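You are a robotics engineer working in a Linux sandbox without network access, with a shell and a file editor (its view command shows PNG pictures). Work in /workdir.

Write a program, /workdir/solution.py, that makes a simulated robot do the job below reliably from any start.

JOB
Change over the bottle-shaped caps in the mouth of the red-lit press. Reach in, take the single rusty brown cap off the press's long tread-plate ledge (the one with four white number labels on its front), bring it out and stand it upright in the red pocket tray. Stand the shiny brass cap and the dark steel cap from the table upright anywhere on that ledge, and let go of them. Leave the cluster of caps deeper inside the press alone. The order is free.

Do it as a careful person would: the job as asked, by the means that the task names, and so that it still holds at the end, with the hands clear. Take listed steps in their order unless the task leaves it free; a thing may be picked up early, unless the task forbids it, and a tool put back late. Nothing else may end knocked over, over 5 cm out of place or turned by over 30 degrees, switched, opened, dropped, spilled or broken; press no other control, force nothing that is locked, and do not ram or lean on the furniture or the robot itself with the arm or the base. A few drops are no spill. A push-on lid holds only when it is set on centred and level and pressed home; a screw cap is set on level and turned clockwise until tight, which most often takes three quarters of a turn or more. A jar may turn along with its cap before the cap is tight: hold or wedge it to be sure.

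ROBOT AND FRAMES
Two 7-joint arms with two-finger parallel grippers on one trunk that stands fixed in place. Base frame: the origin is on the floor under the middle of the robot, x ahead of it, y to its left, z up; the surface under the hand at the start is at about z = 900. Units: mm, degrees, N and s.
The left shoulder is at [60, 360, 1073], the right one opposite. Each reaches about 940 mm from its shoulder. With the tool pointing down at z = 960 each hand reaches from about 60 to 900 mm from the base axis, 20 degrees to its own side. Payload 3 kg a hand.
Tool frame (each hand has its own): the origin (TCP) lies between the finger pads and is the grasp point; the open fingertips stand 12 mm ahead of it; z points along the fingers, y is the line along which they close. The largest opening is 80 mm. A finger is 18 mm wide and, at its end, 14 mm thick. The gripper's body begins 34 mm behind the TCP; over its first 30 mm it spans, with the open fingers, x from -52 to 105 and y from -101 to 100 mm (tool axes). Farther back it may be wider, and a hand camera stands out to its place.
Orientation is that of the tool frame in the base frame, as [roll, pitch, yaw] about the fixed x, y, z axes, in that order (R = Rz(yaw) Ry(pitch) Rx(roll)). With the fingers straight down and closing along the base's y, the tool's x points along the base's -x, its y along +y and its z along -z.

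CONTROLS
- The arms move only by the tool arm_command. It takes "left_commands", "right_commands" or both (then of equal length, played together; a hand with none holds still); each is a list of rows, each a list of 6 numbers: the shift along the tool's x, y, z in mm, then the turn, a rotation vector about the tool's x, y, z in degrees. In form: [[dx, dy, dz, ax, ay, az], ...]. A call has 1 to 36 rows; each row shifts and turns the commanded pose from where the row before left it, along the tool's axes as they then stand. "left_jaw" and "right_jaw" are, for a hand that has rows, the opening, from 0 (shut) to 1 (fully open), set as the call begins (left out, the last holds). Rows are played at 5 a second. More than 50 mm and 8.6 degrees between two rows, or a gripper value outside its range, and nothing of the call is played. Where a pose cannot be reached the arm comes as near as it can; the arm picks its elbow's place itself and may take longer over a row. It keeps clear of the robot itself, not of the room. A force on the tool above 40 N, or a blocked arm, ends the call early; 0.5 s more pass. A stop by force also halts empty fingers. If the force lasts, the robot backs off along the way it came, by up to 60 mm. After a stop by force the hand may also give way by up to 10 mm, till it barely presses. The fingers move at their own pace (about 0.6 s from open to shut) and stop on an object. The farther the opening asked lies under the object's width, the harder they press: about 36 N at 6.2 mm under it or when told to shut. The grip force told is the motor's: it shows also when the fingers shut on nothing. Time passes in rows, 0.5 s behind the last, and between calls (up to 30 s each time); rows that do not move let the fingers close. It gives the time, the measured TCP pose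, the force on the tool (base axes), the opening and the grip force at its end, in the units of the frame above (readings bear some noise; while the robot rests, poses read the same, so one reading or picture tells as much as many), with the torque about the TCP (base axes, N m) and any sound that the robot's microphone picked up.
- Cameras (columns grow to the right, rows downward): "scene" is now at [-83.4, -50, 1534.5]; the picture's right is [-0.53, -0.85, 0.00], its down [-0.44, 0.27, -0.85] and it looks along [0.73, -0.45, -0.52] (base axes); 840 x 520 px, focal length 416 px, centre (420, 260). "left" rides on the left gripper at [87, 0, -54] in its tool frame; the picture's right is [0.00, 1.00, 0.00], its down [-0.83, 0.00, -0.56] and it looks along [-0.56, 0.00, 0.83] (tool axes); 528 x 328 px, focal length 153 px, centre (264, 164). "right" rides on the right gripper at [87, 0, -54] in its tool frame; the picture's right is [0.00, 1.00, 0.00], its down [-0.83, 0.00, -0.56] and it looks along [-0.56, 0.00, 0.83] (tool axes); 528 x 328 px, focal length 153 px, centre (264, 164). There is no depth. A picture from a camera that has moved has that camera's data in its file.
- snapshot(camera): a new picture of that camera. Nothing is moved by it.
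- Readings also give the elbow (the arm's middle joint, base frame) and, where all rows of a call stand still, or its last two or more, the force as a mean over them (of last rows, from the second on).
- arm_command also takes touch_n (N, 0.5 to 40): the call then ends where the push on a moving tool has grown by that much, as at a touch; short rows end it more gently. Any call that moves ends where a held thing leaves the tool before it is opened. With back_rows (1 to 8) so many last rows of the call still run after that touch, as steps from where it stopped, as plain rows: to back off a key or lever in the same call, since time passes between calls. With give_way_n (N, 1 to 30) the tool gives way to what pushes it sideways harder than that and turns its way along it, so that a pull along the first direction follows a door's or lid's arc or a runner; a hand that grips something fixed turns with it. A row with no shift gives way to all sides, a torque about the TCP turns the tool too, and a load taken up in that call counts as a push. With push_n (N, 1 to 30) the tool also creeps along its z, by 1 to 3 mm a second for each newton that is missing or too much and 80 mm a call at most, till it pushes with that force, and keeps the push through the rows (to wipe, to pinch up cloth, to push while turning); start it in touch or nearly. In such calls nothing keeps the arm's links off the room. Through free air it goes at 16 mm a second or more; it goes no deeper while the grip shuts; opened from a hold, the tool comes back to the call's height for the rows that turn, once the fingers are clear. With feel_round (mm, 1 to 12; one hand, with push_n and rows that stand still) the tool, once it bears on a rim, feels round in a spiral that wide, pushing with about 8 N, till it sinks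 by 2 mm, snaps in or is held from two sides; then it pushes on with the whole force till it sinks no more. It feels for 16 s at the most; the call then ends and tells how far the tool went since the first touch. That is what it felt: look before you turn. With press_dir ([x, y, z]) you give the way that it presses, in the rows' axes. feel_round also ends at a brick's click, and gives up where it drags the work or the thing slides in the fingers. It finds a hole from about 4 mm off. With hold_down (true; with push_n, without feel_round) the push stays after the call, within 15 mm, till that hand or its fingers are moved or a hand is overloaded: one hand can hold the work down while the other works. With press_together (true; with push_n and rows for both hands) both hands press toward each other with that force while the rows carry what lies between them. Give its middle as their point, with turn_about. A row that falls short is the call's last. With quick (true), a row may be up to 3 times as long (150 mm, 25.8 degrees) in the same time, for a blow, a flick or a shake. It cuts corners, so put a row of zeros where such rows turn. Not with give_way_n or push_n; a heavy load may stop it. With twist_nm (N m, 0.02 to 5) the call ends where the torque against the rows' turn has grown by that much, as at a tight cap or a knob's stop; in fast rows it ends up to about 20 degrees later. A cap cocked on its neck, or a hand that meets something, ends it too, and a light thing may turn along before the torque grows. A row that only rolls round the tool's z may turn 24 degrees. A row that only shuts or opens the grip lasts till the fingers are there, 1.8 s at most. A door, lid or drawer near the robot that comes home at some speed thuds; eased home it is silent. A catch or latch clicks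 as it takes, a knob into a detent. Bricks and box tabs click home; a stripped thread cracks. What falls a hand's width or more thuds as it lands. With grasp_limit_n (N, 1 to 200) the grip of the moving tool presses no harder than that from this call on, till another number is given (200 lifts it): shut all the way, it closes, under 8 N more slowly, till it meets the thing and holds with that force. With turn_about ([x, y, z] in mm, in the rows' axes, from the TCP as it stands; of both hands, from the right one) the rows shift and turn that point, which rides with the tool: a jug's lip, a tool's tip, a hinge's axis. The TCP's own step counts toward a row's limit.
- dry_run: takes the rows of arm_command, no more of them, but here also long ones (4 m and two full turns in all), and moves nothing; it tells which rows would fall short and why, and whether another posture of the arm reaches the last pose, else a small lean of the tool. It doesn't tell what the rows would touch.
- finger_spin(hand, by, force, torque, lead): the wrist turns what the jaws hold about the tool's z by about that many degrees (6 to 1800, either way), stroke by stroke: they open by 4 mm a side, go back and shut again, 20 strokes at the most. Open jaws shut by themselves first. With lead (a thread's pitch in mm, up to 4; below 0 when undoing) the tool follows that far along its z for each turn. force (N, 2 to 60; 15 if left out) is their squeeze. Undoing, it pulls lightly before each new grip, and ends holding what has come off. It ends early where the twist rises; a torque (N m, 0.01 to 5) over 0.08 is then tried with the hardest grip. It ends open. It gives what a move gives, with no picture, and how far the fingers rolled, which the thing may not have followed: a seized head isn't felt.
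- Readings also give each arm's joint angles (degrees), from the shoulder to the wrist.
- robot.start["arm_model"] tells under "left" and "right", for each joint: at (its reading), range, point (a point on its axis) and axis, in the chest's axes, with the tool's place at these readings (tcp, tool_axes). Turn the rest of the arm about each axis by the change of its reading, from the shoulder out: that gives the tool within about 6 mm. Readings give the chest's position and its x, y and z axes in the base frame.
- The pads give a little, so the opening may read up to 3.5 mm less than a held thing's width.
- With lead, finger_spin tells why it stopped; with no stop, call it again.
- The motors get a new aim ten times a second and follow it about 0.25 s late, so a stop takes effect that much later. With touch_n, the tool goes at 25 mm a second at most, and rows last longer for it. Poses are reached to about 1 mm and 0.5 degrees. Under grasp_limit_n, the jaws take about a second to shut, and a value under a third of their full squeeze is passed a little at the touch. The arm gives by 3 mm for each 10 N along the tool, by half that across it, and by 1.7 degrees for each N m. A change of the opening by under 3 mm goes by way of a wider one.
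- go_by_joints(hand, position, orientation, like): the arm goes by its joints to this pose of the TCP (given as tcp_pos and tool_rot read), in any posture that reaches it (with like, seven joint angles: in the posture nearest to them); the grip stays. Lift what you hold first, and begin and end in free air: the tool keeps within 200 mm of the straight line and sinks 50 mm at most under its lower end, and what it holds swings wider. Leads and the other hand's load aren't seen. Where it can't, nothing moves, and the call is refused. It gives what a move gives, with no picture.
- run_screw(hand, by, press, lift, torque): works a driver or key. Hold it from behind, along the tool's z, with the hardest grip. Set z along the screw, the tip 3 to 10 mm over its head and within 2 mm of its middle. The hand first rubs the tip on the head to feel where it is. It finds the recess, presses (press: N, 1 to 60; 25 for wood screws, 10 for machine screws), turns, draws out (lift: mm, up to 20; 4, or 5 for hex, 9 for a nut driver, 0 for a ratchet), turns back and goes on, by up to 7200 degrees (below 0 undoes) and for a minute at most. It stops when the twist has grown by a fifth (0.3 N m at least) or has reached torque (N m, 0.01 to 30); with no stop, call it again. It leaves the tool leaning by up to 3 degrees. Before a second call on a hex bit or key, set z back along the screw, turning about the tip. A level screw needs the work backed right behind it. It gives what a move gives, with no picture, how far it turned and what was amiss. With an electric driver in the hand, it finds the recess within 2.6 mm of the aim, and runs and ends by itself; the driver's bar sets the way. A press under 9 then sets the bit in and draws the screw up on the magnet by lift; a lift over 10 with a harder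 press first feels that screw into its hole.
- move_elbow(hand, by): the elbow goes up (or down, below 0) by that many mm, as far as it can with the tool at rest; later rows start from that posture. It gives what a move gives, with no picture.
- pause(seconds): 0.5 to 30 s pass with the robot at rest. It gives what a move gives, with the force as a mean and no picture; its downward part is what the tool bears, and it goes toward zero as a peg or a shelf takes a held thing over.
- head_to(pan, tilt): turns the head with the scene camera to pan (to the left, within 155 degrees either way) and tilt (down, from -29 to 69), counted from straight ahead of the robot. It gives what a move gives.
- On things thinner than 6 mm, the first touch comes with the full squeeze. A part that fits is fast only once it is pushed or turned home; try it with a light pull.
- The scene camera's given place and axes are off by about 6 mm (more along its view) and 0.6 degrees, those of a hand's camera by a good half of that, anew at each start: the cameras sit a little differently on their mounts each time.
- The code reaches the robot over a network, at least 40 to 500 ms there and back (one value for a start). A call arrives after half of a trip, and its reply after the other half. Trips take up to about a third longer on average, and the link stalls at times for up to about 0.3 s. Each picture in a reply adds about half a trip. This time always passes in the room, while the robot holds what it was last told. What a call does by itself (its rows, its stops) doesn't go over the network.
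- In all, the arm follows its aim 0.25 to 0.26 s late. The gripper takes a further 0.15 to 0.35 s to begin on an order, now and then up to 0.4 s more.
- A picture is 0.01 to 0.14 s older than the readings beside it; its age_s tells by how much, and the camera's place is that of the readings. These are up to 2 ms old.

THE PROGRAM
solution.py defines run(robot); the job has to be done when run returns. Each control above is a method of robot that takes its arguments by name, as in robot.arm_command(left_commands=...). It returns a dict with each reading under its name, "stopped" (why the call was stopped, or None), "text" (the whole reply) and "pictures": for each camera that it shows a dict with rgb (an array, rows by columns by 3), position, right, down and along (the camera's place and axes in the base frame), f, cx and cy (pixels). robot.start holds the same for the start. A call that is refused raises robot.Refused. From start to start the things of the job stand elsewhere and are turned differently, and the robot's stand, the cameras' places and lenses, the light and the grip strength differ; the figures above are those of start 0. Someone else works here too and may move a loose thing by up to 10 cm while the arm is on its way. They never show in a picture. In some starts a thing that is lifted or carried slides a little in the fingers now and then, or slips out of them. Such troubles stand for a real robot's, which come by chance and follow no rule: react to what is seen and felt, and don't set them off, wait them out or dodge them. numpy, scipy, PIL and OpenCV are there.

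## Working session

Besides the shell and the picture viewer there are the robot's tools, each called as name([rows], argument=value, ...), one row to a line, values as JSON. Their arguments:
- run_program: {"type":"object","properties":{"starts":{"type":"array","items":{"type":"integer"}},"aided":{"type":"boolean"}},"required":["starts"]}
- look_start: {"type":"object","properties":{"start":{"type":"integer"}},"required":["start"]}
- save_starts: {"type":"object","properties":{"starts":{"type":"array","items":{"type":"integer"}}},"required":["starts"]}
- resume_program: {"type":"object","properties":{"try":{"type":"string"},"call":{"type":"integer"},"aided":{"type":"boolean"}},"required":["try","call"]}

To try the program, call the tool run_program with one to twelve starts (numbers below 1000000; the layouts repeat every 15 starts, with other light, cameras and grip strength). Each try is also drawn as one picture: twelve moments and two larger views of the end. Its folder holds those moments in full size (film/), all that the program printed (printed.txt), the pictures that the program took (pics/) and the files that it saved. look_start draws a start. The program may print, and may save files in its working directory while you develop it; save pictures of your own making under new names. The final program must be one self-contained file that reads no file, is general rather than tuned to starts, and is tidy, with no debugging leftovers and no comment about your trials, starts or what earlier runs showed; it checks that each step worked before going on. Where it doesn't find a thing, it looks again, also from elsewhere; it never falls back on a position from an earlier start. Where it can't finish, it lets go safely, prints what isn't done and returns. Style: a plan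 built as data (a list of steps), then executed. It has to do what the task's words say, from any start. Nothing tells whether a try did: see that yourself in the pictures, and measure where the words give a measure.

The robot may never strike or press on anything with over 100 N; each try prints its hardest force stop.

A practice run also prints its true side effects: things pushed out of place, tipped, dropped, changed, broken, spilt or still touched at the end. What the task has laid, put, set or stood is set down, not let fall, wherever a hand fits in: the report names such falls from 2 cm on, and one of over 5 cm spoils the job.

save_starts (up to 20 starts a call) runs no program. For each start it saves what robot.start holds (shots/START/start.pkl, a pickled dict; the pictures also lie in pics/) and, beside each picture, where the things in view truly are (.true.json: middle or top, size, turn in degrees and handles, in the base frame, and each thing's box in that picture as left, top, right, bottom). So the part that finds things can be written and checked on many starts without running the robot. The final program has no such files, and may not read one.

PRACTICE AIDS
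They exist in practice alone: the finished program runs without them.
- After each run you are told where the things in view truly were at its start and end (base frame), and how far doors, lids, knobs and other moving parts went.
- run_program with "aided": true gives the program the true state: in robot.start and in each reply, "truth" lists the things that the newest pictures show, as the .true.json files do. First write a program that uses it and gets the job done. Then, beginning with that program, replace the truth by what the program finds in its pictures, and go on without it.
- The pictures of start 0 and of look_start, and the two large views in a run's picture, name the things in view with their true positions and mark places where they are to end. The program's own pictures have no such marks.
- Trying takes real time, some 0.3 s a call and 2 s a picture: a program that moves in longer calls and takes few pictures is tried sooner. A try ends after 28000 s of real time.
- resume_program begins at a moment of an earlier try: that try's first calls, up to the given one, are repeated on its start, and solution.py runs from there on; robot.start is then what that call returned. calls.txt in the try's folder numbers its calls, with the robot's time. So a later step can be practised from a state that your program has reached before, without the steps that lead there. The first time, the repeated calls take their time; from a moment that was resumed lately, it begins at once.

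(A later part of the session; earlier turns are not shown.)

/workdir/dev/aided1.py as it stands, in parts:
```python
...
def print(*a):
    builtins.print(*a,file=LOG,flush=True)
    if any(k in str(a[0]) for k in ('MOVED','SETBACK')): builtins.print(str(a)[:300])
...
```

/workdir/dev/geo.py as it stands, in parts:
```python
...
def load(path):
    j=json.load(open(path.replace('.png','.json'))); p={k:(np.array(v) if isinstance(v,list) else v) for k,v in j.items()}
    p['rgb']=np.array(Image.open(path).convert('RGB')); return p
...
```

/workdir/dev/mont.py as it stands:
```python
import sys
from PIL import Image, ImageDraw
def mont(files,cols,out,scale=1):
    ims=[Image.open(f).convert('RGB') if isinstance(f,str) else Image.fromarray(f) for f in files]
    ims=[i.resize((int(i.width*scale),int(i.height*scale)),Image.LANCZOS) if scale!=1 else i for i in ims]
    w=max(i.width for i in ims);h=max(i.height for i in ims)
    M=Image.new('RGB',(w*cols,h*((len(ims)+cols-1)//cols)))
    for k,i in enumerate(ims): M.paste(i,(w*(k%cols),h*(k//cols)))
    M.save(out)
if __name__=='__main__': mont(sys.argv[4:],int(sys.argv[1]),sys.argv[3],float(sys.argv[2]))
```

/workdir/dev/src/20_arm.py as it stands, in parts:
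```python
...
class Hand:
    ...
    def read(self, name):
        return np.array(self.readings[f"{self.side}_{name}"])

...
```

View /tmp/ends026.png

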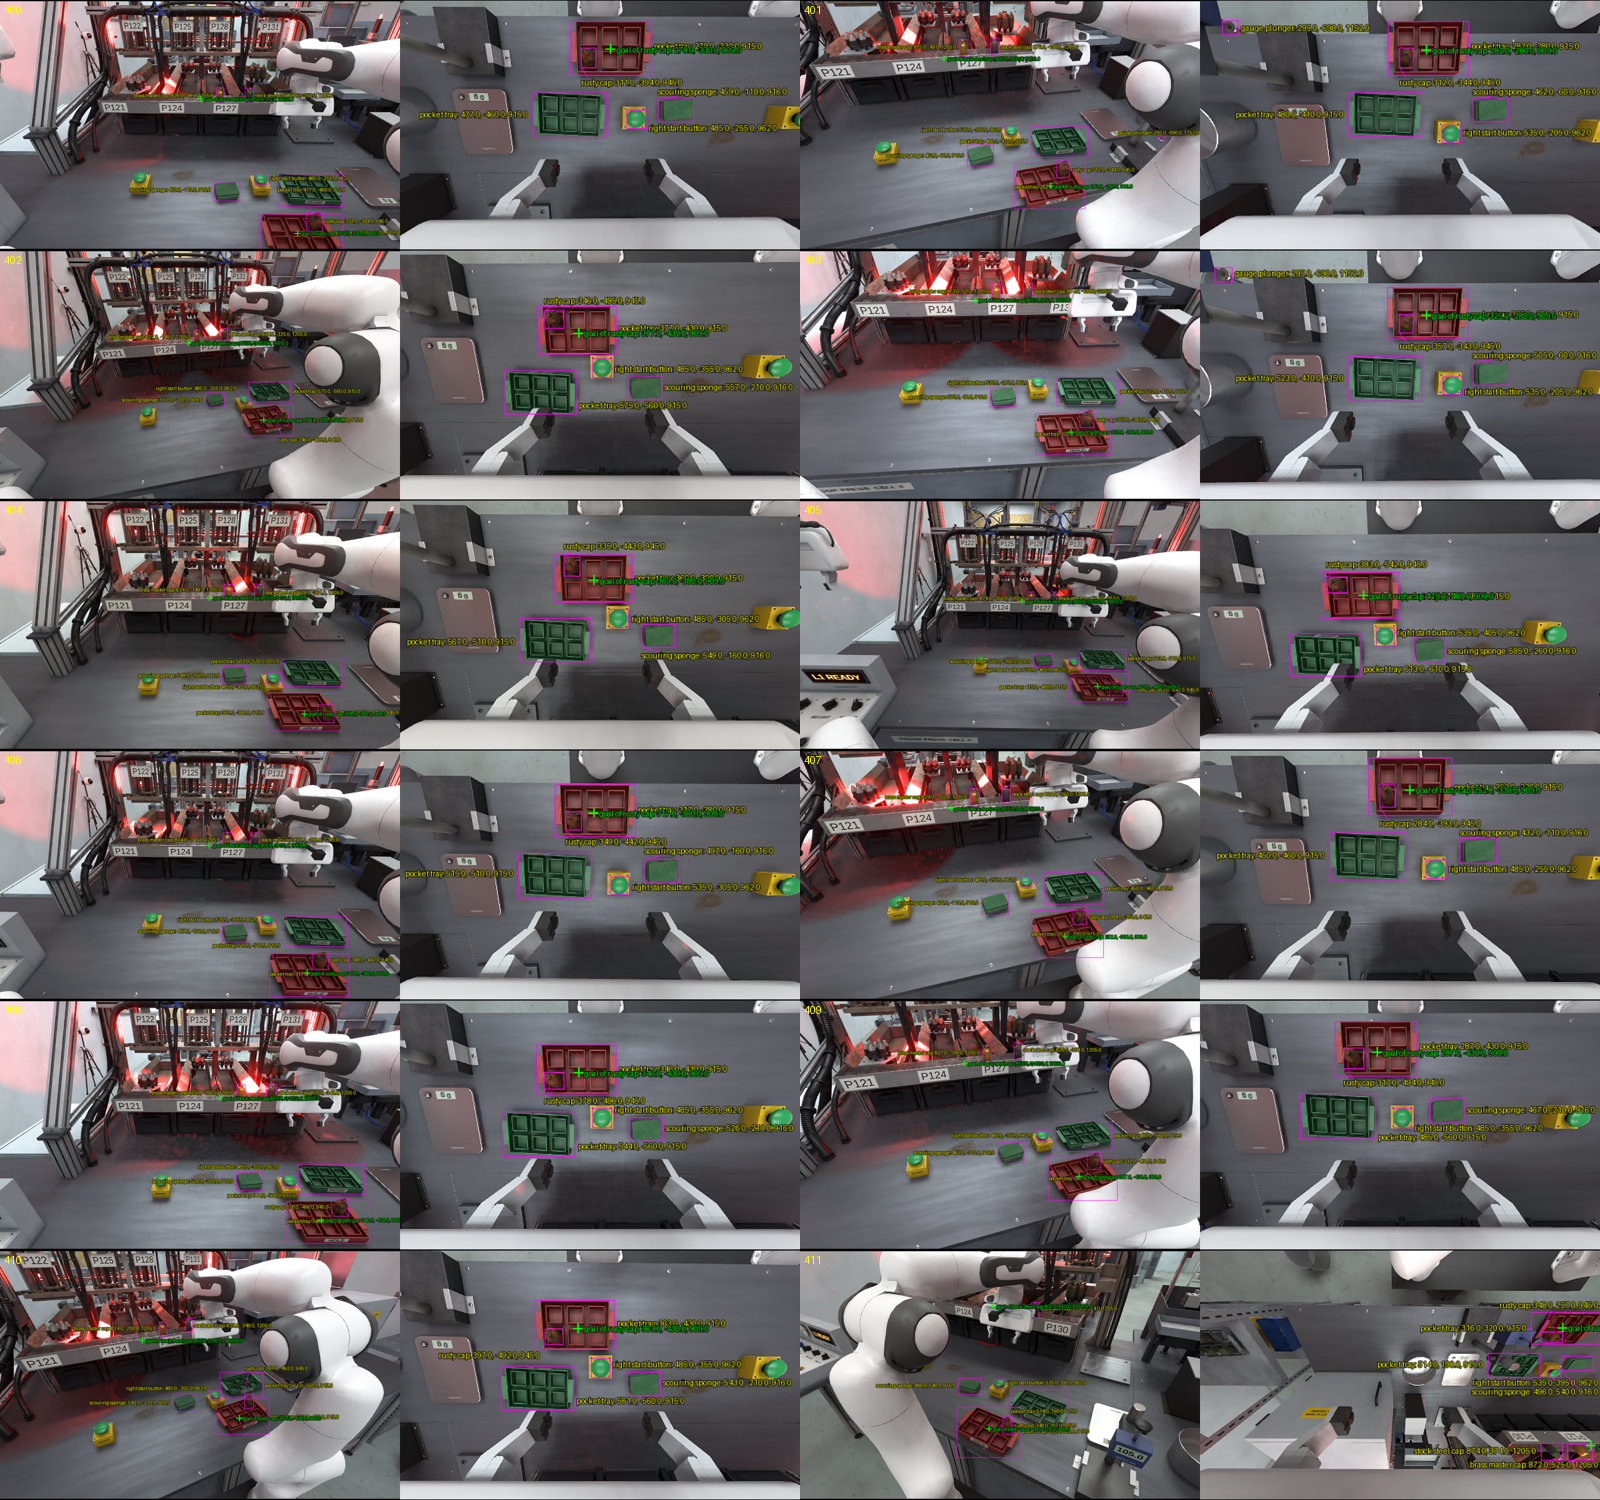

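run_program(starts=[412,413,414,415,416,417,418,419,420,421,422,423])

```text
start 412: the program ran to its end; ended at 219 s after 103 calls; force stops 0; side effects: none; picture: runs/027_start412/film.png
truly, at the start (base frame, mm): rusty cap middle [872.0, -483.0, 1205.0], turned -59.0 degrees; pocket tray middle [289.0, -480.0, 915.0], turned -90.0 degrees; brass master cap middle [290.0, -297.0, 939.0], turned 167.0 degrees; tread plate ledge top [855.0, -150.0, 1166.0], turned -90.0 degrees; stock steel cap middle [321.0, 18.0, 939.0], turned 143.0 degrees
truly, at the end (base frame, mm): rusty cap middle [320.0, -543.0, 945.0], turned 166.0 degrees; pocket tray middle [289.0, -480.0, 915.0], turned -90.0 degrees; brass master cap middle [824.0, -199.0, 1205.0], turned -93.0 degrees; tread plate ledge top [855.0, -150.0, 1166.0], turned -90.0 degrees; stock steel cap middle [825.0, -350.0, 1205.0], turned 153.0 degrees; right start button middle [485.0, -405.0, 962.0], slid to -0.0 (shut 0.0, open 4.0); scouring sponge middle [469.0, -260.0, 916.0]; pocket tray middle [487.0, -610.0, 915.0], turned -93.0 degrees
truly, parts that move: right start button slides from 0 (shut) to 4 (open) mm: -0 at the start, -0 to -0 on the way, -0 at the end; gauge plunger slides from 0 (shut) to 32 (open) mm: -0 at the start, -0 to -0 on the way, -0 at the end; parts scale tare button slides from 0 (shut) to 2 (open) mm: -0 at the start, -0 to -0 on the way, -0 at the end; right pin carriage slides from 0 (shut) to 485 (open) mm: 215 at the start, 215 to 215 on the way, 215 at the end; right press ram slides from 0 (shut) to 92 (open) mm: 0.1 at the start, 0.1 to 0.1 on the way, 0.1 at the end; left start button slides from 0 (shut) to 4 (open) mm: -0 at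 the start, -0 to -0 on the way, -0 at the end
All three caps stand in their places.

start 413: the program ran to its end; ended at 195 s after 113 calls; force stops 0; side effects: none; picture: runs/027_start413/film.png
truly, at the start (base frame, mm): rusty cap middle [917.0, -368.0, 1205.0], turned -128.0 degrees; pocket tray middle [296.0, -380.0, 915.0], turned -90.0 degrees; brass master cap middle [292.0, -161.0, 939.0], turned -10.0 degrees; tread plate ledge top [905.0, -50.0, 1166.0], turned -90.0 degrees; stock steel cap middle [329.0, 158.0, 939.0], turned -79.0 degrees; right start button middle [535.0, -305.0, 962.0], slid to -0.0 (shut 0.0, open 4.0)
truly, at the end (base frame, mm): rusty cap middle [328.0, -444.0, 945.0], turned 51.0 degrees; pocket tray middle [296.0, -380.0, 915.0], turned -90.0 degrees; brass master cap middle [875.0, -148.0, 1205.0], turned 50.0 degrees; tread plate ledge top [905.0, -50.0, 1166.0], turned -90.0 degrees; stock steel cap middle [874.0, -301.0, 1205.0], turned -78.0 degrees; right start button middle [535.0, -305.0, 962.0], slid to -0.0 (shut 0.0, open 4.0); pocket tray middle [494.0, -510.0, 915.0], turned -93.0 degrees; scouring sponge middle [476.0, -160.0, 916.0]
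truly, parts that move: right start button slides from 0 (shut) to 4 (open) mm: -0 at the start, -0 to -0 on the way, -0 at the end; right pin carriage slides from 0 (shut) to 485 (open) mm: 215 at the start, 215 to 215 on the way, 215 at the end; right press ram slides from 0 (shut) to 92 (open) mm: 0.1 at the start, 0.1 to 0.1 on the way, 0.1 at the end; parts scale tare button slides from 0 (shut) to 2 (open) mm: -0 at the start, -0 to -0 on the way, -0 at the end; gauge plunger slides from 0 (shut) to 32 (open) mm: -0 at the start, -0 to -0 on the way, -0 at the end; left start button slides from 0 (shut) to 4 (open) mm: -0 at the start, -0 to -0 on the way, -0 at the end
All three caps stand in their places.

start 414: the program ran to its end; ended at 325 s after 188 calls; force stops 0; side effects: none; picture: runs/027_start414/film.png
truly, at the start (base frame, mm): rusty cap middle [868.0, -413.0, 1205.0], turned 13.0 degrees; pocket tray middle [338.0, -424.0, 915.0], turned 65.0 degrees; brass master cap middle [342.0, -233.0, 939.0], turned -124.0 degrees; tread plate ledge top [855.0, -100.0, 1166.0], turned -90.0 degrees; stock steel cap middle [360.0, -116.0, 939.0], turned -139.0 degrees; right start button middle [485.0, -355.0, 962.0], slid to -0.0 (shut 0.0, open 4.0)
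truly, at the end (base frame, mm): rusty cap middle [339.0, -495.0, 945.0], turned 150.0 degrees; pocket tray middle [338.0, -424.0, 915.0], turned 65.0 degrees; brass master cap middle [828.0, -198.0, 1205.0], turned -69.0 degrees; tread plate ledge top [855.0, -100.0, 1166.0], turned -90.0 degrees; stock steel cap middle [827.0, -348.0, 1205.0], turned -107.0 degrees; right start button middle [485.0, -355.0, 962.0], slid to -0.0 (shut 0.0, open 4.0); scouring sponge middle [531.0, -210.0, 916.0]; pocket tray middle [549.0, -560.0, 915.0], turned -93.0 degrees
truly, parts that move: right start button slides from 0 (shut) to 4 (open) mm: -0 at the start, -0 to -0 on the way, -0 at the end; gauge plunger slides from 0 (shut) to 32 (open) mm: -0 at the start, -0 to -0 on the way, -0 at the end; parts scale tare button slides from 0 (shut) to 2 (open) mm: -0 at the start, -0 to -0 on the way, -0 at the end; right pin carriage slides from 0 (shut) to 485 (open) mm: 215 at the start, 215 to 215 on the way, 215 at the end; right press ram slides from 0 (shut) to 92 (open) mm: 0.1 at the start, 0.1 to 0.1 on the way, 0.1 at the end; left start button slides from 0 (shut) to 4 (open) mm: -0 at the start, -0 to -0 on the way, -0 at the end; inner right press ram slides from 0 (shut) to 92 (open) mm: 0.1 at the start, 0.1 to 0.1 on the way, 0.1 at the end
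stand the rusty cap in the tray: the fingers are empty
stand the rusty cap in the tray: the fingers are empty
stand the brass cap on the ledge: the fingers are empty
All three caps stand in their places.

start 415: the program ran to its end; ended at 529 s after 280 calls; force stops 0; side effects: none; picture: runs/027_start415/film.png
truly, at the start (base frame, mm): rusty cap middle [835.0, -330.0, 1205.0], turned -90.0 degrees; pocket tray middle [279.0, -330.0, 915.0], turned -90.0 degrees; brass master cap middle [267.0, -120.0, 939.0], turned -131.0 degrees; tread plate ledge top [855.0, 0.0, 1166.0], turned -90.0 degrees; stock steel cap middle [311.0, 36.0, 939.0], turned 28.0 degrees; left start button middle [485.0, 255.0, 962.0], slid to -0.0 (shut 0.0, open 4.0); right start button middle [485.0, -255.0, 962.0], slid to -0.0 (shut 0.0, open 4.0)
truly, at the end (base frame, mm): rusty cap middle [311.0, -393.0, 945.0], turned 96.0 degrees; pocket tray middle [279.0, -330.0, 915.0], turned -90.0 degrees; brass master cap middle [826.0, -99.0, 1205.0], turned 108.0 degrees; tread plate ledge top [855.0, 0.0, 1166.0], turned -90.0 degrees; stock steel cap middle [825.0, -249.0, 1205.0], turned 28.0 degrees; right start button middle [485.0, -255.0, 962.0], slid to -0.0 (shut 0.0, open 4.0); pocket tray middle [477.0, -460.0, 915.0], turned -93.0 degrees; scouring sponge middle [459.0, -110.0, 916.0]
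truly, parts that move: left start button slides from 0 (shut) to 4 (open) mm: -0 at the start, -0 to -0 on the way, -0 at the end; right start button slides from 0 (shut) to 4 (open) mm: -0 at the start, -0 to -0 on the way, -0 at the end; gauge plunger slides from 0 (shut) to 32 (open) mm: -0 at the start, -0 to -0 on the way, -0 at the end; parts scale tare button slides from 0 (shut) to 2 (open) mm: -0 at the start, -0 to -0 on the way, -0 at the end; right pin carriage slides from 0 (shut) to 485 (open) mm: 215 at the start, 215 to 215 on the way, 215 at the end; left pin carriage slides from 0 (shut) to 485 (open) mm: 0 at the start, 0 to 0 on the way, 0 at the end
stand the brass cap on the ledge: the fingers are empty
stand the brass cap on the ledge: the fingers are empty
stand the brass cap on the ledge: the cap is not where it was
stand the brass cap on the ledge: the fingers are empty
stand the brass cap on the ledge: the fingers are empty
All three caps stand in their places.

start 416: the program ran to its end; ended at 390 s after 207 calls; force stops 0; side effects: none; picture: runs/027_start416/film.png
truly, at the start (base frame, mm): rusty cap middle [912.0, -269.0, 1205.0], turned 46.0 degrees; pocket tray middle [282.0, -280.0, 915.0], turned -90.0 degrees; brass master cap middle [278.0, -72.0, 939.0], turned -82.0 degrees; tread plate ledge top [905.0, 50.0, 1166.0], turned -90.0 degrees; stock steel cap middle [302.0, 102.0, 939.0], turned 37.0 degrees; right start button middle [535.0, -205.0, 962.0], slid to -0.0 (shut 0.0, open 4.0)
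truly, at the end (base frame, mm): rusty cap middle [315.0, -343.0, 945.0], turned -78.0 degrees; pocket tray middle [282.0, -280.0, 915.0], turned -90.0 degrees; brass master cap middle [875.0, -49.0, 1205.0], turned -30.0 degrees; tread plate ledge top [905.0, 50.0, 1166.0], turned -90.0 degrees; stock steel cap middle [875.0, -201.0, 1205.0], turned 36.0 degrees; right start button middle [535.0, -205.0, 962.0], slid to -0.0 (shut 0.0, open 4.0); pocket tray middle [480.0, -410.0, 915.0], turned -93.0 degrees; gauge plunger middle [295.0, -690.0, 1152.0], slid to -0.0 (shut 0.0, open 32.0); scouring sponge middle [462.0, -60.0, 916.0]
truly, parts that move: right start button slides from 0 (shut) to 4 (open) mm: -0 at the start, -0 to -0 on the way, -0 at the end; gauge plunger slides from 0 (shut) to 32 (open) mm: -0 at the start, -0 to -0 on the way, -0 at the end; right pin carriage slides from 0 (shut) to 485 (open) mm: 215 at the start, 215 to 215 on the way, 215 at the end; right press ram slides from 0 (shut) to 92 (open) mm: 0.1 at the start, 0.1 to 0.1 on the way, 0.1 at the end; left start button slides from 0 (shut) to 4 (open) mm: -0 at the start, -0 to -0 on the way, -0 at the end; parts scale tare button slides from 0 (shut) to 2 (open) mm: -0 at the start, -0 to -0 on the way, -0 at the end
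stand the rusty cap in the tray: the fingers are empty
stand the rusty cap in the tray: the fingers are empty
stand the rusty cap in the tray: the fingers are empty
stand the rusty cap in the tray: the fingers are empty
All three caps stand in their places.

start 417: the program ran to its end; ended at 283 s after 160 calls; force stops 0; side effects: none; picture: runs/027_start417/film.png
truly, at the start (base frame, mm): rusty cap middle [879.0, -421.0, 1205.0], turned -102.0 degrees; pocket tray middle [377.0, -430.0, 915.0], turned -90.0 degrees; brass master cap middle [347.0, -255.0, 939.0], turned -112.0 degrees; tread plate ledge top [855.0, -100.0, 1166.0], turned -90.0 degrees; stock steel cap middle [406.0, -75.0, 939.0], turned 64.0 degrees; left start button middle [485.0, 155.0, 962.0], slid to -0.0 (shut 0.0, open 4.0)
truly, at the end (base frame, mm): rusty cap middle [345.0, -492.0, 945.0], turned 112.0 degrees; pocket tray middle [377.0, -430.0, 915.0], turned -90.0 degrees; brass master cap middle [827.0, -199.0, 1205.0], turned 110.0 degrees; tread plate ledge top [855.0, -100.0, 1166.0], turned -90.0 degrees; stock steel cap middle [826.0, -350.0, 1205.0], turned 103.0 degrees; right start button middle [485.0, -355.0, 962.0], slid to -0.0 (shut 0.0, open 4.0); scouring sponge middle [529.0, -223.0, 916.0]; pocket tray middle [575.0, -560.0, 915.0], turned -93.0 degrees
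truly, parts that move: left start button slides from 0 (shut) to 4 (open) mm: -0 at the start, -0 to -0 on the way, -0 at the end; right start button slides from 0 (shut) to 4 (open) mm: -0 at the start, -0 to -0 on the way, -0 at the end; gauge plunger slides from 0 (shut) to 32 (open) mm: -0 at the start, -0 to -0 on the way, -0 at the end; parts scale tare button slides from 0 (shut) to 2 (open) mm: -0 at the start, -0 to -0 on the way, -0 at the end; right pin carriage slides from 0 (shut) to 485 (open) mm: 215 at the start, 215 to 215 on the way, 215 at the end; right press ram slides from 0 (shut) to 92 (open) mm: 0.1 at the start, 0.1 to 0.1 on the way, 0.1 at the end; inner right press ram slides from 0 (shut) to 92 (open) mm: 0.1 at the start, 0.1 to 0.1 on the way, 0.1 at the end
stand the brass cap on the ledge: the fingers are empty
stand the brass cap on the ledge: the cap slid in the fingers
All three caps stand in their places.

start 418: the program ran to its end; ended at 178 s after 99 calls; force stops 0; side effects: none; picture: runs/027_start418/film.png
truly, at the start (base frame, mm): rusty cap middle [867.0, -273.0, 1205.0], turned -105.0 degrees; pocket tray middle [325.0, -280.0, 915.0], turned -90.0 degrees; brass master cap middle [289.0, -107.0, 939.0], turned 159.0 degrees; tread plate ledge top [905.0, 50.0, 1166.0], turned -90.0 degrees; stock steel cap middle [335.0, 203.0, 939.0], turned -154.0 degrees
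truly, at the end (base frame, mm): rusty cap middle [357.0, -343.0, 945.0], turned 119.0 degrees; pocket tray middle [325.0, -280.0, 915.0], turned -90.0 degrees; brass master cap middle [873.0, -50.0, 1205.0], turned -121.0 degrees; tread plate ledge top [905.0, 50.0, 1166.0], turned -90.0 degrees; stock steel cap middle [875.0, -198.0, 1205.0], turned -175.0 degrees; right start button middle [535.0, -205.0, 962.0], slid to -0.0 (shut 0.0, open 4.0); pocket tray middle [523.0, -410.0, 915.0], turned -93.0 degrees; gauge plunger middle [295.0, -690.0, 1152.0], slid to -0.0 (shut 0.0, open 32.0); scouring sponge middle [505.0, -60.0, 916.0]
truly, parts that move: gauge plunger slides from 0 (shut) to 32 (open) mm: -0 at the start, -0 to -0 on the way, -0 at the end; right start button slides from 0 (shut) to 4 (open) mm: -0 at the start, -0 to -0 on the way, -0 at the end; parts scale tare button slides from 0 (shut) to 2 (open) mm: -0 at the start, -0 to -0 on the way, -0 at the end; right pin carriage slides from 0 (shut) to 485 (open) mm: 215 at the start, 215 to 215 on the way, 215 at the end; left start button slides from 0 (shut) to 4 (open) mm: -0 at the start, -0 to -0 on the way, -0 at the end
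All three caps stand in their places.

start 419: the program ran to its end; ended at 1661 s after 921 calls; force stops 0; side effects: cap master tipped; cap master is still touched; picture: runs/027_start419/film.png
truly, at the start (base frame, mm): rusty cap middle [875.0, -361.0, 1205.0], turned 91.0 degrees; pocket tray middle [369.0, -380.0, 915.0], turned -90.0 degrees; brass master cap middle [368.0, -216.0, 939.0], turned -4.0 degrees; tread plate ledge top [855.0, -50.0, 1166.0], turned -90.0 degrees; stock steel cap middle [385.0, -87.0, 939.0], turned 51.0 degrees
truly, at the end (base frame, mm): rusty cap middle [336.0, -441.0, 945.0], turned -67.0 degrees; pocket tray middle [369.0, -380.0, 915.0], turned -90.0 degrees; brass master cap middle [73.0, 110.0, 758.0], turned 41.0 degrees; tread plate ledge top [855.0, -50.0, 1166.0], turned -90.0 degrees; stock steel cap middle [825.0, -300.0, 1205.0], turned -36.0 degrees; right start button middle [485.0, -305.0, 962.0], slid to -0.0 (shut 0.0, open 4.0); pocket tray middle [567.0, -510.0, 915.0], turned -93.0 degrees; scouring sponge middle [549.0, -160.0, 916.0]
truly, parts that move: gauge plunger slides from 0 (shut) to 32 (open) mm: -0 at the start, -0 to -0 on the way, -0 at the end; right start button slides from 0 (shut) to 4 (open) mm: -0 at the start, -0 to -0 on the way, -0 at the end; parts scale tare button slides from 0 (shut) to 2 (open) mm: -0 at the start, -0 to -0 on the way, -0 at the end; right pin carriage slides from 0 (shut) to 485 (open) mm: 215 at the start, 215 to 215 on the way, 215 at the end; right press ram slides from 0 (shut) to 92 (open) mm: 0.1 at the start, 0.1 to 0.1 on the way, 0.1 at the end; left start button slides from 0 (shut) to 4 (open) mm: -0 at the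 start, -0 to -0 on the way, -0 at the end; ring lift switch turns from 0 (shut) to 60 (open) degrees: 0 at the start, 0 to 0 on the way, 0 at the end; left pin carriage slides from 0 (shut) to 485 (open) mm: 0 at the start, 0 to 0 on the way, 0 at the end
stand the steel cap on the ledge: the fingers are empty
stand the steel cap on the ledge: the fingers are empty
stand the steel cap on the ledge: the fingers are empty
stand the steel cap on the ledge: the fingers are empty
stand the steel cap on the ledge: the fingers are empty
stand the brass cap on the ledge: the fingers are empty
stand the brass cap on the ledge: the fingers are empty
stand the brass cap on the ledge: the fingers are empty
stand the brass cap on the ledge: it is nowhere to be seen
stand the brass cap on the ledge: it is nowhere to be seen
stand the brass cap on the ledge: it is nowhere to be seen
stand the brass cap on the ledge: it is nowhere to be seen
stand the brass cap on the ledge: it is nowhere to be seen
check the brass cap: it is nowhere to be seen
check the brass cap: it is nowhere to be seen
check the brass cap: it is nowhere to be seen
Not done: the brass cap is not known to stand on the ledge

start 420: the program ran to its end; ended at 2355 s after 1269 calls; force stops 0; side effects: cap rusty tipped; cap stock tipped; cap rusty was dropped, not set down; rusty cap was let fall 27 cm into its place; picture: runs/027_start420/film.png
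truly, at the start (base frame, mm): rusty cap middle [953.0, -471.0, 1205.0], turned -89.0 degrees; pocket tray middle [415.0, -480.0, 915.0], turned -90.0 degrees; brass master cap middle [376.0, -324.0, 939.0], turned 42.0 degrees; tread plate ledge top [905.0, -150.0, 1166.0], turned -90.0 degrees; stock steel cap middle [418.0, -185.0, 939.0], turned 136.0 degrees
truly, at the end (base frame, mm): pocket tray middle [415.0, -480.0, 915.0], turned -90.0 degrees; brass master cap middle [877.0, -350.0, 1205.0], turned 108.0 degrees; tread plate ledge top [905.0, -150.0, 1166.0], turned -90.0 degrees; stock steel cap middle [864.0, -332.0, 918.0], turned -128.0 degrees; right start button middle [535.0, -405.0, 962.0], slid to -0.0 (shut 0.0, open 4.0); scouring sponge middle [595.0, -260.0, 916.0]; pocket tray middle [613.0, -610.0, 915.0], turned -93.0 degrees
truly, parts that move: right start button slides from 0 (shut) to 4 (open) mm: -0 at the start, -0 to -0 on the way, -0 at the end; gauge plunger slides from 0 (shut) to 32 (open) mm: -0 at the start, -0 to -0 on the way, -0 at the end; parts scale tare button slides from 0 (shut) to 2 (open) mm: -0 at the start, -0 to -0 on the way, -0 at the end; right pin carriage slides from 0 (shut) to 485 (open) mm: 215 at the start, 215 to 215 on the way, 215 at the end; right press ram slides from 0 (shut) to 92 (open) mm: 0.1 at the start, 0.1 to 0.1 on the way, 0.1 at the end; left start button slides from 0 (shut) to 4 (open) mm: -0 at the start, -0 to -0 on the way, -0 at the end; left pin carriage slides from 0 (shut) to 485 (open) mm: 0 at the start, 0 to 0 on the way, 0 at the end; ring lift switch turns from 0 (shut) to 60 (open) degrees: 0 at the start, 0 to 0 on the way, 0 at the end
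stand the rusty cap in the tray: the fingers are empty
stand the rusty cap in the tray: it is nowhere to be seen
stand the rusty cap in the tray: it is nowhere to be seen
stand the rusty cap in the tray: it is nowhere to be seen
stand the rusty cap in the tray: it is nowhere to be seen
stand the rusty cap in the tray: it is nowhere to be seen
stand the steel cap on the ledge: the fingers are empty
stand the steel cap on the ledge: the fingers are empty
stand the steel cap on the ledge: the fingers are empty
stand the steel cap on the ledge: the fingers are empty
stand the steel cap on the ledge: the fingers are empty
stand the steel cap on the ledge: the fingers are empty
stand the steel cap on the ledge: the fingers are empty
stand the steel cap on the ledge: the fingers are empty
stand the steel cap on the ledge: the fingers are empty
stand the steel cap on the ledge: the fingers are empty
stand the steel cap on the ledge: it is nowhere to be seen
stand the steel cap on the ledge: it is nowhere to be seen
stand the steel cap on the ledge: it is nowhere to be seen
stand the steel cap on the ledge: it is nowhere to be seen
stand the steel cap on the ledge: it is nowhere to be seen
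check the steel cap: it is nowhere to be seen
check the steel cap: it is nowhere to be seen
check the steel cap: it is nowhere to be seen
check the rusty cap: the cap is not where it was
check the rusty cap: it is nowhere to be seen
check the rusty cap: it is nowhere to be seen
Not done: the rusty cap is not known to stand in the tray; the steel cap is not known to stand on the ledge

start 421: the program ran to its end; ended at 299 s after 173 calls; force stops 0; side effects: none; picture: runs/027_start421/film.png
truly, at the start (base frame, mm): rusty cap middle [892.0, -364.0, 1205.0], turned -46.0 degrees; pocket tray middle [317.0, -380.0, 915.0], turned -90.0 degrees; brass master cap middle [322.0, -202.0, 939.0], turned 148.0 degrees; tread plate ledge top [905.0, -50.0, 1166.0], turned -90.0 degrees; stock steel cap middle [347.0, 22.0, 939.0], turned 49.0 degrees; left start button middle [535.0, 205.0, 962.0], slid to -0.0 (shut 0.0, open 4.0)
truly, at the end (base frame, mm): rusty cap middle [347.0, -443.0, 945.0], turned -90.0 degrees; pocket tray middle [317.0, -380.0, 915.0], turned -90.0 degrees; brass master cap middle [876.0, -301.0, 1205.0], turned -148.0 degrees; tread plate ledge top [905.0, -50.0, 1166.0], turned -90.0 degrees; stock steel cap middle [873.0, 0.0, 1205.0], turned -108.0 degrees; right start button middle [535.0, -305.0, 962.0], slid to -0.0 (shut 0.0, open 4.0); pocket tray middle [515.0, -510.0, 915.0], turned -93.0 degrees; scouring sponge middle [497.0, -160.0, 916.0]
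truly, parts that move: left start button slides from 0 (shut) to 4 (open) mm: -0 at the start, -0 to -0 on the way, -0 at the end; gauge plunger slides from 0 (shut) to 32 (open) mm: -0 at the start, -0 to -0 on the way, -0 at the end; right start button slides from 0 (shut) to 4 (open) mm: -0 at the start, -0 to -0 on the way, -0 at the end; parts scale tare button slides from 0 (shut) to 2 (open) mm: -0 at the start, -0 to -0 on the way, -0 at the end; right pin carriage slides from 0 (shut) to 485 (open) mm: 215 at the start, 215 to 215 on the way, 215 at the end; ring lift switch turns from 0 (shut) to 60 (open) degrees: 0 at the start, 0 to 0 on the way, 0 at the end; left pin carriage slides from 0 (shut) to 485 (open) mm: 0 at the start, 0 to 0 on the way, 0 at the end
stand the rusty cap in the tray: the fingers are empty
stand the steel cap on the ledge: the fingers are empty
stand the steel cap on the ledge: the fingers are empty
All three caps stand in their places.

start 422: the program ran to its end; ended at 180 s after 113 calls; force stops 0; side effects: none; picture: runs/027_start422/film.png
truly, at the start (base frame, mm): rusty cap middle [817.0, -343.0, 1205.0], turned -140.0 degrees; pocket tray middle [252.0, -330.0, 915.0], turned -90.0 degrees; brass master cap middle [268.0, -116.0, 939.0], turned 3.0 degrees; tread plate ledge top [855.0, 0.0, 1166.0], turned -90.0 degrees; stock steel cap middle [288.0, 16.0, 939.0], turned 164.0 degrees
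truly, at the end (base frame, mm): rusty cap middle [283.0, -391.0, 945.0], turned 10.0 degrees; pocket tray middle [252.0, -330.0, 915.0], turned -90.0 degrees; brass master cap middle [824.0, -100.0, 1205.0], turned 42.0 degrees; tread plate ledge top [855.0, 0.0, 1166.0], turned -90.0 degrees; stock steel cap middle [825.0, -251.0, 1205.0], turned 174.0 degrees; right start button middle [485.0, -255.0, 962.0], slid to -0.0 (shut 0.0, open 4.0); pocket tray middle [450.0, -460.0, 915.0], turned -93.0 degrees; scouring sponge middle [432.0, -110.0, 916.0]
truly, parts that move: gauge plunger slides from 0 (shut) to 32 (open) mm: -0 at the start, -0 to -0 on the way, -0 at the end; right start button slides from 0 (shut) to 4 (open) mm: -0 at the start, -0 to -0 on the way, -0 at the end; parts scale tare button slides from 0 (shut) to 2 (open) mm: -0 at the start, -0 to -0 on the way, -0 at the end; right pin carriage slides from 0 (shut) to 485 (open) mm: 215 at the start, 215 to 215 on the way, 215 at the end; left start button slides from 0 (shut) to 4 (open) mm: -0 at the start, -0 to -0 on the way, -0 at the end
All three caps stand in their places.

start 423: the program ran to its end; ended at 769 s after 421 calls; force stops 0; side effects: cap master tipped; picture: runs/027_start423/film.png
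truly, at the start (base frame, mm): rusty cap middle [880.0, -410.0, 1205.0], turned -14.0 degrees; pocket tray middle [346.0, -430.0, 915.0], turned -90.0 degrees; brass master cap middle [311.0, -165.0, 939.0], turned -63.0 degrees; tread plate ledge top [855.0, -100.0, 1166.0], turned -90.0 degrees; stock steel cap middle [354.0, -22.0, 939.0], turned -49.0 degrees; left start button middle [485.0, 155.0, 962.0], slid to -0.0 (shut 0.0, open 4.0); right start button middle [485.0, -355.0, 962.0], slid to -0.0 (shut 0.0, open 4.0)
truly, at the end (base frame, mm): rusty cap middle [378.0, -494.0, 945.0], turned 147.0 degrees; pocket tray middle [346.0, -430.0, 915.0], turned -90.0 degrees; brass master cap middle [872.0, -362.0, 918.0], turned -166.0 degrees; tread plate ledge top [855.0, -100.0, 1166.0], turned -90.0 degrees; stock steel cap middle [826.0, -352.0, 1205.0], turned 131.0 degrees; right start button middle [485.0, -355.0, 962.0], slid to -0.0 (shut 0.0, open 4.0); scouring sponge middle [526.0, -210.0, 916.0]; pocket tray middle [538.0, -579.0, 915.0], turned -96.0 degrees
truly, parts that move: left start button slides from 0 (shut) to 4 (open) mm: -0 at the start, -0 to -0 on the way, -0 at the end; right start button slides from 0 (shut) to 4 (open) mm: -0 at the start, -0 to -0 on the way, -0 at the end; gauge plunger slides from 0 (shut) to 32 (open) mm: -0 at the start, -0 to -0 on the way, -0 at the end; parts scale tare button slides from 0 (shut) to 2 (open) mm: -0 at the start, -0 to -0 on the way, -0 at the end; right pin carriage slides from 0 (shut) to 485 (open) mm: 215 at the start, 215 to 215 on the way, 215 at the end; right press ram slides from 0 (shut) to 92 (open) mm: 0.1 at the start, 0.1 to 0.1 on the way, 0.1 at the end; left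 pin carriage slides from 0 (shut) to 485 (open) mm: 0 at the start, 0 to 0 on the way, 0 at the end
stand the rusty cap in the tray: the fingers are empty
stand the rusty cap in the tray: the fingers are empty
stand the steel cap on the ledge: the fingers are empty
stand the steel cap on the ledge: the fingers are empty
stand the steel cap on the ledge: the fingers are empty
stand the steel cap on the ledge: the fingers are empty
stand the steel cap on the ledge: the fingers are empty
stand the brass cap on the ledge: the fingers are empty
stand the brass cap on the ledge: the arm finds no way there
stand the brass cap on the ledge: the arm finds no way there
stand the brass cap on the ledge: the arm finds no way there
stand the brass cap on the ledge: the arm finds no way there
stand the brass cap on the ledge: the arm finds no way there
check the brass cap: the arm finds no way there
check the brass cap: the arm finds no way there
check the brass cap: the arm finds no way there
Not done: the brass cap is not known to stand on the ledge
```

```bash
cd /workdir/dev; ls /workdir/runs/027_start420/pics | head -30; ls /workdir/runs/027_start420/pics | wc -l; sed -n 18,36p /workdir/runs/027_start420/calls.txt; cat pics.py; cat t54.py; cat rp.py
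```

```text
000_left.json
000_left.png
000_right.json
000_right.png
000_scene.json
000_scene.png
007_right.json
007_right.png
011_right.json
011_right.png
016_right.json
016_right.png
020_right.json
020_right.png
026_right.json
026_right.png
030_right.json
030_right.png
034_right.json
034_right.png
044_right.json
044_right.png
048_right.json
048_right.png
053_right.json
053_right.png
058_right.json
058_right.png
063_right.json
063_right.png
622
18 37.2 s go_by_joints
19 38.6 s pause
20 38.9 s snapshot
21 43.9 s go_by_joints
22 45.2 s pause
23 45.5 s snapshot
24 48.6 s arm_command
25 50.0 s pause
26 50.3 s snapshot
27 51.8 s arm_command
28 54.2 s arm_command
29 56.5 s arm_command
30 58.3 s arm_command
31 60.9 s arm_command
32 62.5 s go_by_joints
33 63.9 s pause
34 64.2 s snapshot
35 66.3 s go_by_joints
36 67.6 s pause
exec(open('/workdir/dev/rp.py').read())
ims=[]; S=None
for a in sys.argv[1:]:
    if '_' in a: S={n:e for n,_,e in snaps(a)}; continue
    n=min(k for k in S if k>=int(a))
    im=np.array(list(S[n]['pictures'].values())[0]['rgb'])[...,:3].copy(); cv2.putText(im,str(n),(3,14),0,0.5,(0,255,255),1); ims.append(im)
mont(ims,2 if len(ims)<=4 else 3,'/tmp/a.png',1 if len(ims)<=4 else 0.85)
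exec(open('/workdir/dev/rp.py').read())
def port(d,upto):
    old,fr=replay(d,upto,own=True)
    start,calls=loadcalls(d)
    job=Job(Fake(start,calls,0))
    if old.hand.side=='right': job.hand,job.idle=job.hands[1],job.hands[0]
    job.main=job.hand
    for h,o in zip(job.hands,old.hands): h.readings=o.readings; h.lens=o.lens
    job.cell=Cell(Pose(old.cell.tray.origin,old.cell.tray.axes),Pose(old.cell.ledge.origin,old.cell.ledge.axes))
    job.cell.clutter.taken,job.cell.clutter.nearest,job.cell.clutter.grid=old.cell.clutter.taken,old.cell.clutter.nearest,old.cell.clutter.grid
    job.cell.caps={k:Cap(c.foot,c.axis) for k,c in old.cell.caps.items()}; job.kind=old.kind
    job.held=old.held and Cap(old.held.foot,old.held.axis)
    return job
def plan(job,offers,opening=OPEN,verbose=False):
    pl=job._planner(hand_balls(opening),job.kind); tr=job._planner(hand_balls(OPEN,job.held),job.kind if job.held else None,job.cell.spaces())
    if verbose: print(len(offers),'offers',sum(min(hand_gap(pl.obstacles,p,pl.on_tool) for p in o[0])>=3 for o in offers),'roomy')
    for n,(route,q) in enumerate(islice(pl.choices(offers,job.hand.joints),24)):
        if tr.way(job.hand.joints,q,15): return route
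        if verbose: print('no way',n)
if __name__=='__main__' and sys.argv[0]=='t54.py':
    job=port('021_start141',43+1)
    cap=job.cell.caps['rusty']; print(cap,job.cell.ledge.into(cap.middle))
    for skew,opening in LYING_GRIPS:
        print(skew,plan(job,grasp_routes(lying_grasps(cap,'rusty',skew,opening),job.cell.ledge),opening,True))
    print(plan(job,nudge_routes(cap,job.cell.obstacles('rusty')+brinks(job.cell.ledge),job.hand.home),SHUT,True))
exec(open('/workdir/dev/off.py').read())
class Stop(BaseException): pass
class Fake:
    class Refused(Exception): pass
    def __init__(s,start,calls,upto): s.start,s.calls,s.upto,s.n=start,calls,upto,0
    def __getattr__(s,name):
        def call(**kw):
            if s.n>=s.upto or s.n>=len(s.calls): raise Stop()
            c=s.calls[s.n]; s.n+=1
            if c[0]!=name: print('DIVERGED at',s.n,name,c[0]); raise Stop()
            if c[2]=='refused': raise s.Refused()
            return c[2]
        return call
def loadcalls(d): return pickle.load(open('/workdir/runs/'+d+'/calls.pkl','rb'))
def replay(d,upto,own=False):
    """replays first upto calls; returns job, frames at the stop"""
    start,calls=loadcalls(d)
    r=Fake(start,calls,upto)
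    fn=run
    if own:
        g={'__name__':'sol'}; import types; m=types.ModuleType('sol'); sys.modules['sol']=m
        exec(compile(open('/workdir/runs/'+d+'/solution.py').read(),'sol','exec'),m.__dict__); fn=m._run
    try: fn(r)
    except Stop as e:
        tb=e.__traceback__; fr={}
        while tb: fr[tb.tb_frame.f_code.co_name]=tb.tb_frame.f_locals; tb=tb.tb_next
        return [v for k,v in fr.items() if 'job' in v][0]['job'],fr
def snaps(d):
    """(call number, stack, entry for mkview/toolpose/truecaps)"""
    start,calls=loadcalls(d); last=start; out=[]
    for n,(name,kw,o,st) in enumerate(calls,1):
        if o=='refused': continue
        if 'right_tcp_pos' in o: last=o
        if name=='snapshot': out.append((n,st,dict(pictures=o['pictures'],readings=last,truth=o.get('truth',[]))))
    return out
```

View /workdir/runs/027_start420/film.png

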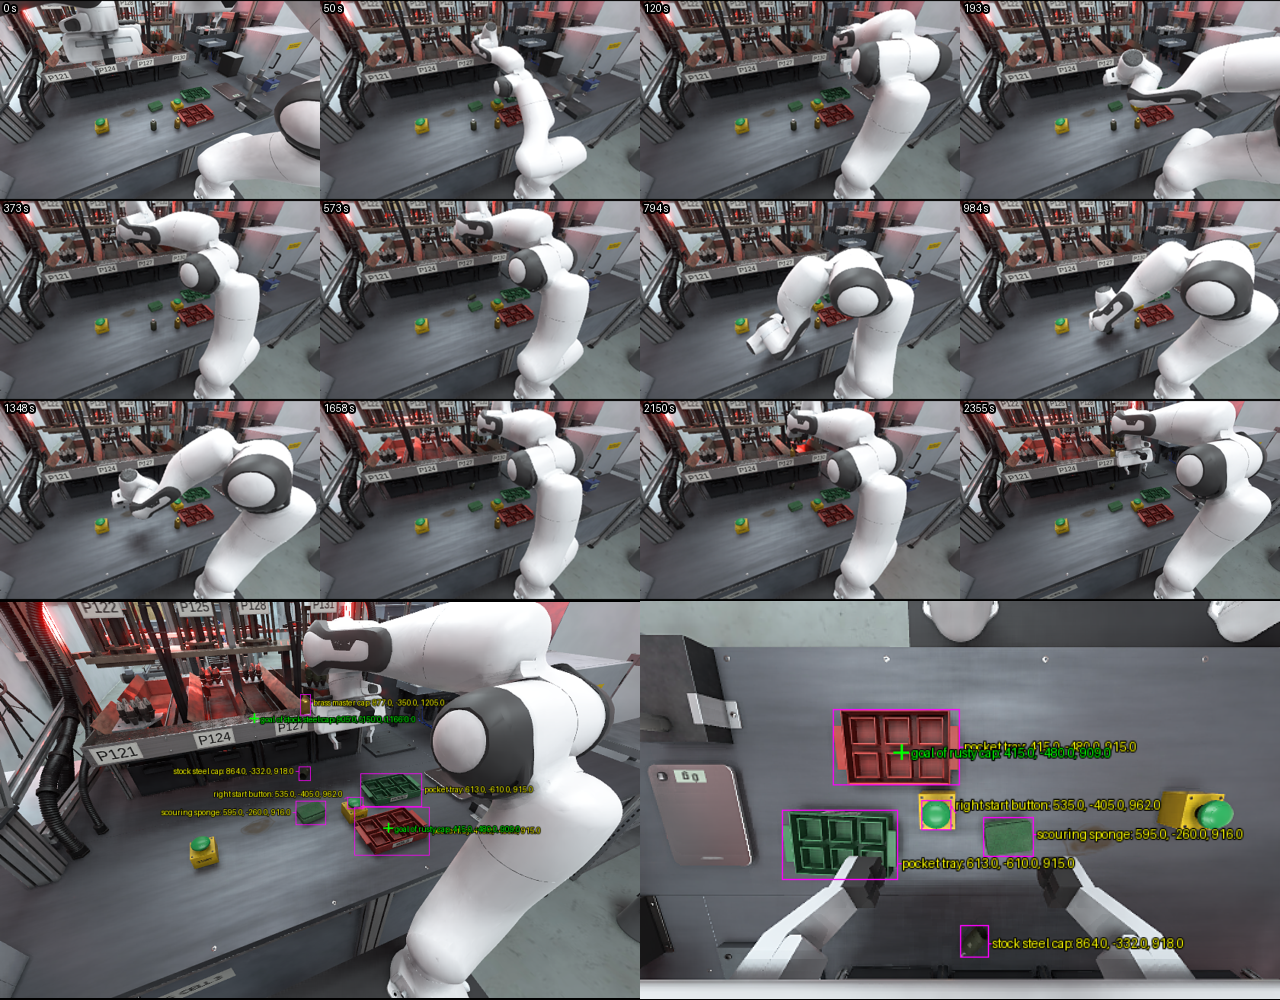

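```bash
cd /workdir/dev; cat off.py | head -40; cat /workdir/runs/027_start420/pics/1200_right.json 2>/dev/null || ls /workdir/runs/027_start420/pics | sort -n | tail -3; grep -o "slid@[0-9]* \[[^]]*\] tilt [0-9]*\] released" /tmp/alldrops.txt | sed 's/slid@[0-9]* //' | head -40
```

```text
import sys,pickle,glob,numpy as np,time,os
sys.path.insert(0,'/workdir/dev')
from mont import mont
from PIL import Image
for f in sorted(glob.glob('/workdir/dev/src/*.py')): exec(compile(open(f).read(),f,'exec'))
np.set_printoptions(suppress=True,linewidth=200,precision=2)
NAMES={'rusty':'rusty cap','brass':'brass master cap','steel':'stock steel cap'}
def loadrun(d): return pickle.load(open(d+'/log.pkl','rb'))
def side(e): return list(e['pictures'])[0]
def mkview(e,mount=np.zeros(6),grey=np.full(3,110.)):
    c=side(e); return View(e['pictures'][c],None if c=='scene' else e['readings'][c+'_grip_width'],mount if c!='scene' else np.zeros(6),grey)
def toolpose(e):
    c=side(e); return Pose(np.array(e['readings'][c+'_tcp_pos']),Rotation.from_euler('xyz',e['readings'][c+'_tool_rot'],degrees=True).as_matrix())
def truetray(truth,near=None):
    T=[Pose.level(*t['centre'][:2],900,(t['yaw']+180)%180-90) for t in truth if t['name']=='pocket tray']
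    if not T: return None
    return T[0] if near is None else min(T,key=lambda t:np.linalg.norm(t.origin-near.origin))
def trueledge(truth):
    return [Pose.level(*t['top'],t['yaw']+90) for t in truth if t['name']=='tread plate ledge'][0]
PROFILE=np.array([(0,18.2),(12,18.2),(25,18.2),(38,18.2),(50,18.2),(54,17),(58,14.5),(61,11),(63,9),(64,7),(78,7)],float)
def truecaps(e):
    out={}
    for t in e['truth']:
        for k,n in NAMES.items():
            if t['name']==n and not (t['centre'][0]>1000 and t['centre'][2]<1100): out[k]=t
    return out
def silh(v,cap,grow=0,hmax=99,hmin=-1):
    m=np.zeros(v.rgb.shape[:2],np.uint8)
    a=unit(np.cross(cap.axis,[0.3,0.9,0.1])); b=np.cross(cap.axis,a); t=np.linspace(0,2*np.pi,32)[:,None]
    R=[v.project(cap.foot+cap.axis*h+(r+grow)*(a*np.cos(t)+b*np.sin(t))) for h,r in PROFILE if hmin<=h<=hmax]
    for p,q in zip(R,R[1:]):
        P=np.vstack([p,q])
        if P.min()>-3000: cv2.fillConvexPoly(m,cv2.convexHull(np.round(P*16).astype(np.int32)),1,shift=4)
    return m>0
MOUNTS=pickle.load(open('/workdir/dev/mounts.pkl','rb')); WHITES=pickle.load(open('/workdir/dev/whites.pkl','rb'))
1332_right.png
1337_right.json
1337_right.png
[-22.  -0.  26.] tilt 0] released
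[-25.   0.  24.] tilt 1] released
[-5. -0.  1.] tilt 90] released
[-2.  1. -3.] tilt 0] released
[-4.  0.  9.] tilt 90] released
[-30.   1.  28.] tilt 3] released
[-30.  -0.  28.] tilt 0] released
[-26.  -0.  28.] tilt 0] released
[-9.  1.  1.] tilt 90] released
[-2.  0.  9.] tilt 28] released
[0. 1. 4.] tilt 0] released
[-29.  -0.  27.] tilt 1] released
[-29.  -2.  27.] tilt 1] released
[-32.   0.  26.] tilt 3] released
[2. 0. 3.] tilt 39] released
[0. 6. 1.] tilt 90] released
[-28.   0.  28.] tilt 0] released
[-0.  6.  1.] tilt 90] released
[-242. -160.    0.] tilt 90] released
[-26.   1.  30.] tilt 1] released
[-3. -0.  2.] tilt 1] released
[ 2. -0.  4.] tilt 3] released
[-4.  0.  2.] tilt 2] released
[-28.  -2.  31.] tilt 3] released
[-24.   0.  26.] tilt 1] released
[ 0. -4.  2.] tilt 90] released
[-25.   1.  32.] tilt 2] released
[ 71.   1. 117.] tilt 90] released
[-29.   1.  30.] tilt 0] released
[-23.   1.  26.] tilt 0] released
[-25.   1.  28.] tilt 1] released
[-26.   1.  30.] tilt 1] released
[-27.  -1.  33.] tilt 1] released
[-2. -3. -1.] tilt 90] released
[-2. -0.  3.] tilt 0] released
[-26.   2.  32.] tilt 2] released
[1. 3. 2.] tilt 90] released
[-29.   1.  29.] tilt 3] released
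[-26.   1.  24.] tilt 1] released
[-31.   0.  27.] tilt 0] released
```

```bash
cd /workdir/dev; cat /workdir/runs/027_start420/pics/1337_right.json; cat > t64.py <<'P'
exec(open('/workdir/dev/rp.py').read())
import json
def pic(f):
    j=json.load(open(f[:-4]+'.json')); j['rgb']=np.array(Image.open(f).convert('RGB')); return j
def files(d,cam='right'): return sorted(glob.glob(f'/workdir/runs/{d}/pics/*_{cam}.png'),key=lambda f:int(os.path.basename(f).split('_')[0]))
P
python - <<'P'
exec(open('/workdir/dev/t64.py').read())
print(pic(files('027_start420')[1]).keys())
P
```

```text
{"position": [541.6, -733.2, 1257.0], "right": [-0.5012, -0.8653, -0.0001], "down": [-0.8576, 0.4968, -0.133], "along": [0.1151, -0.0665, -0.9911], "f": 153.2, "cx": 264.0, "cy": 164.0, "age_s": 0.094}dict_keys(['position', 'right', 'down', 'along', 'f', 'cx', 'cy', 'age_s', 'rgb'])
```

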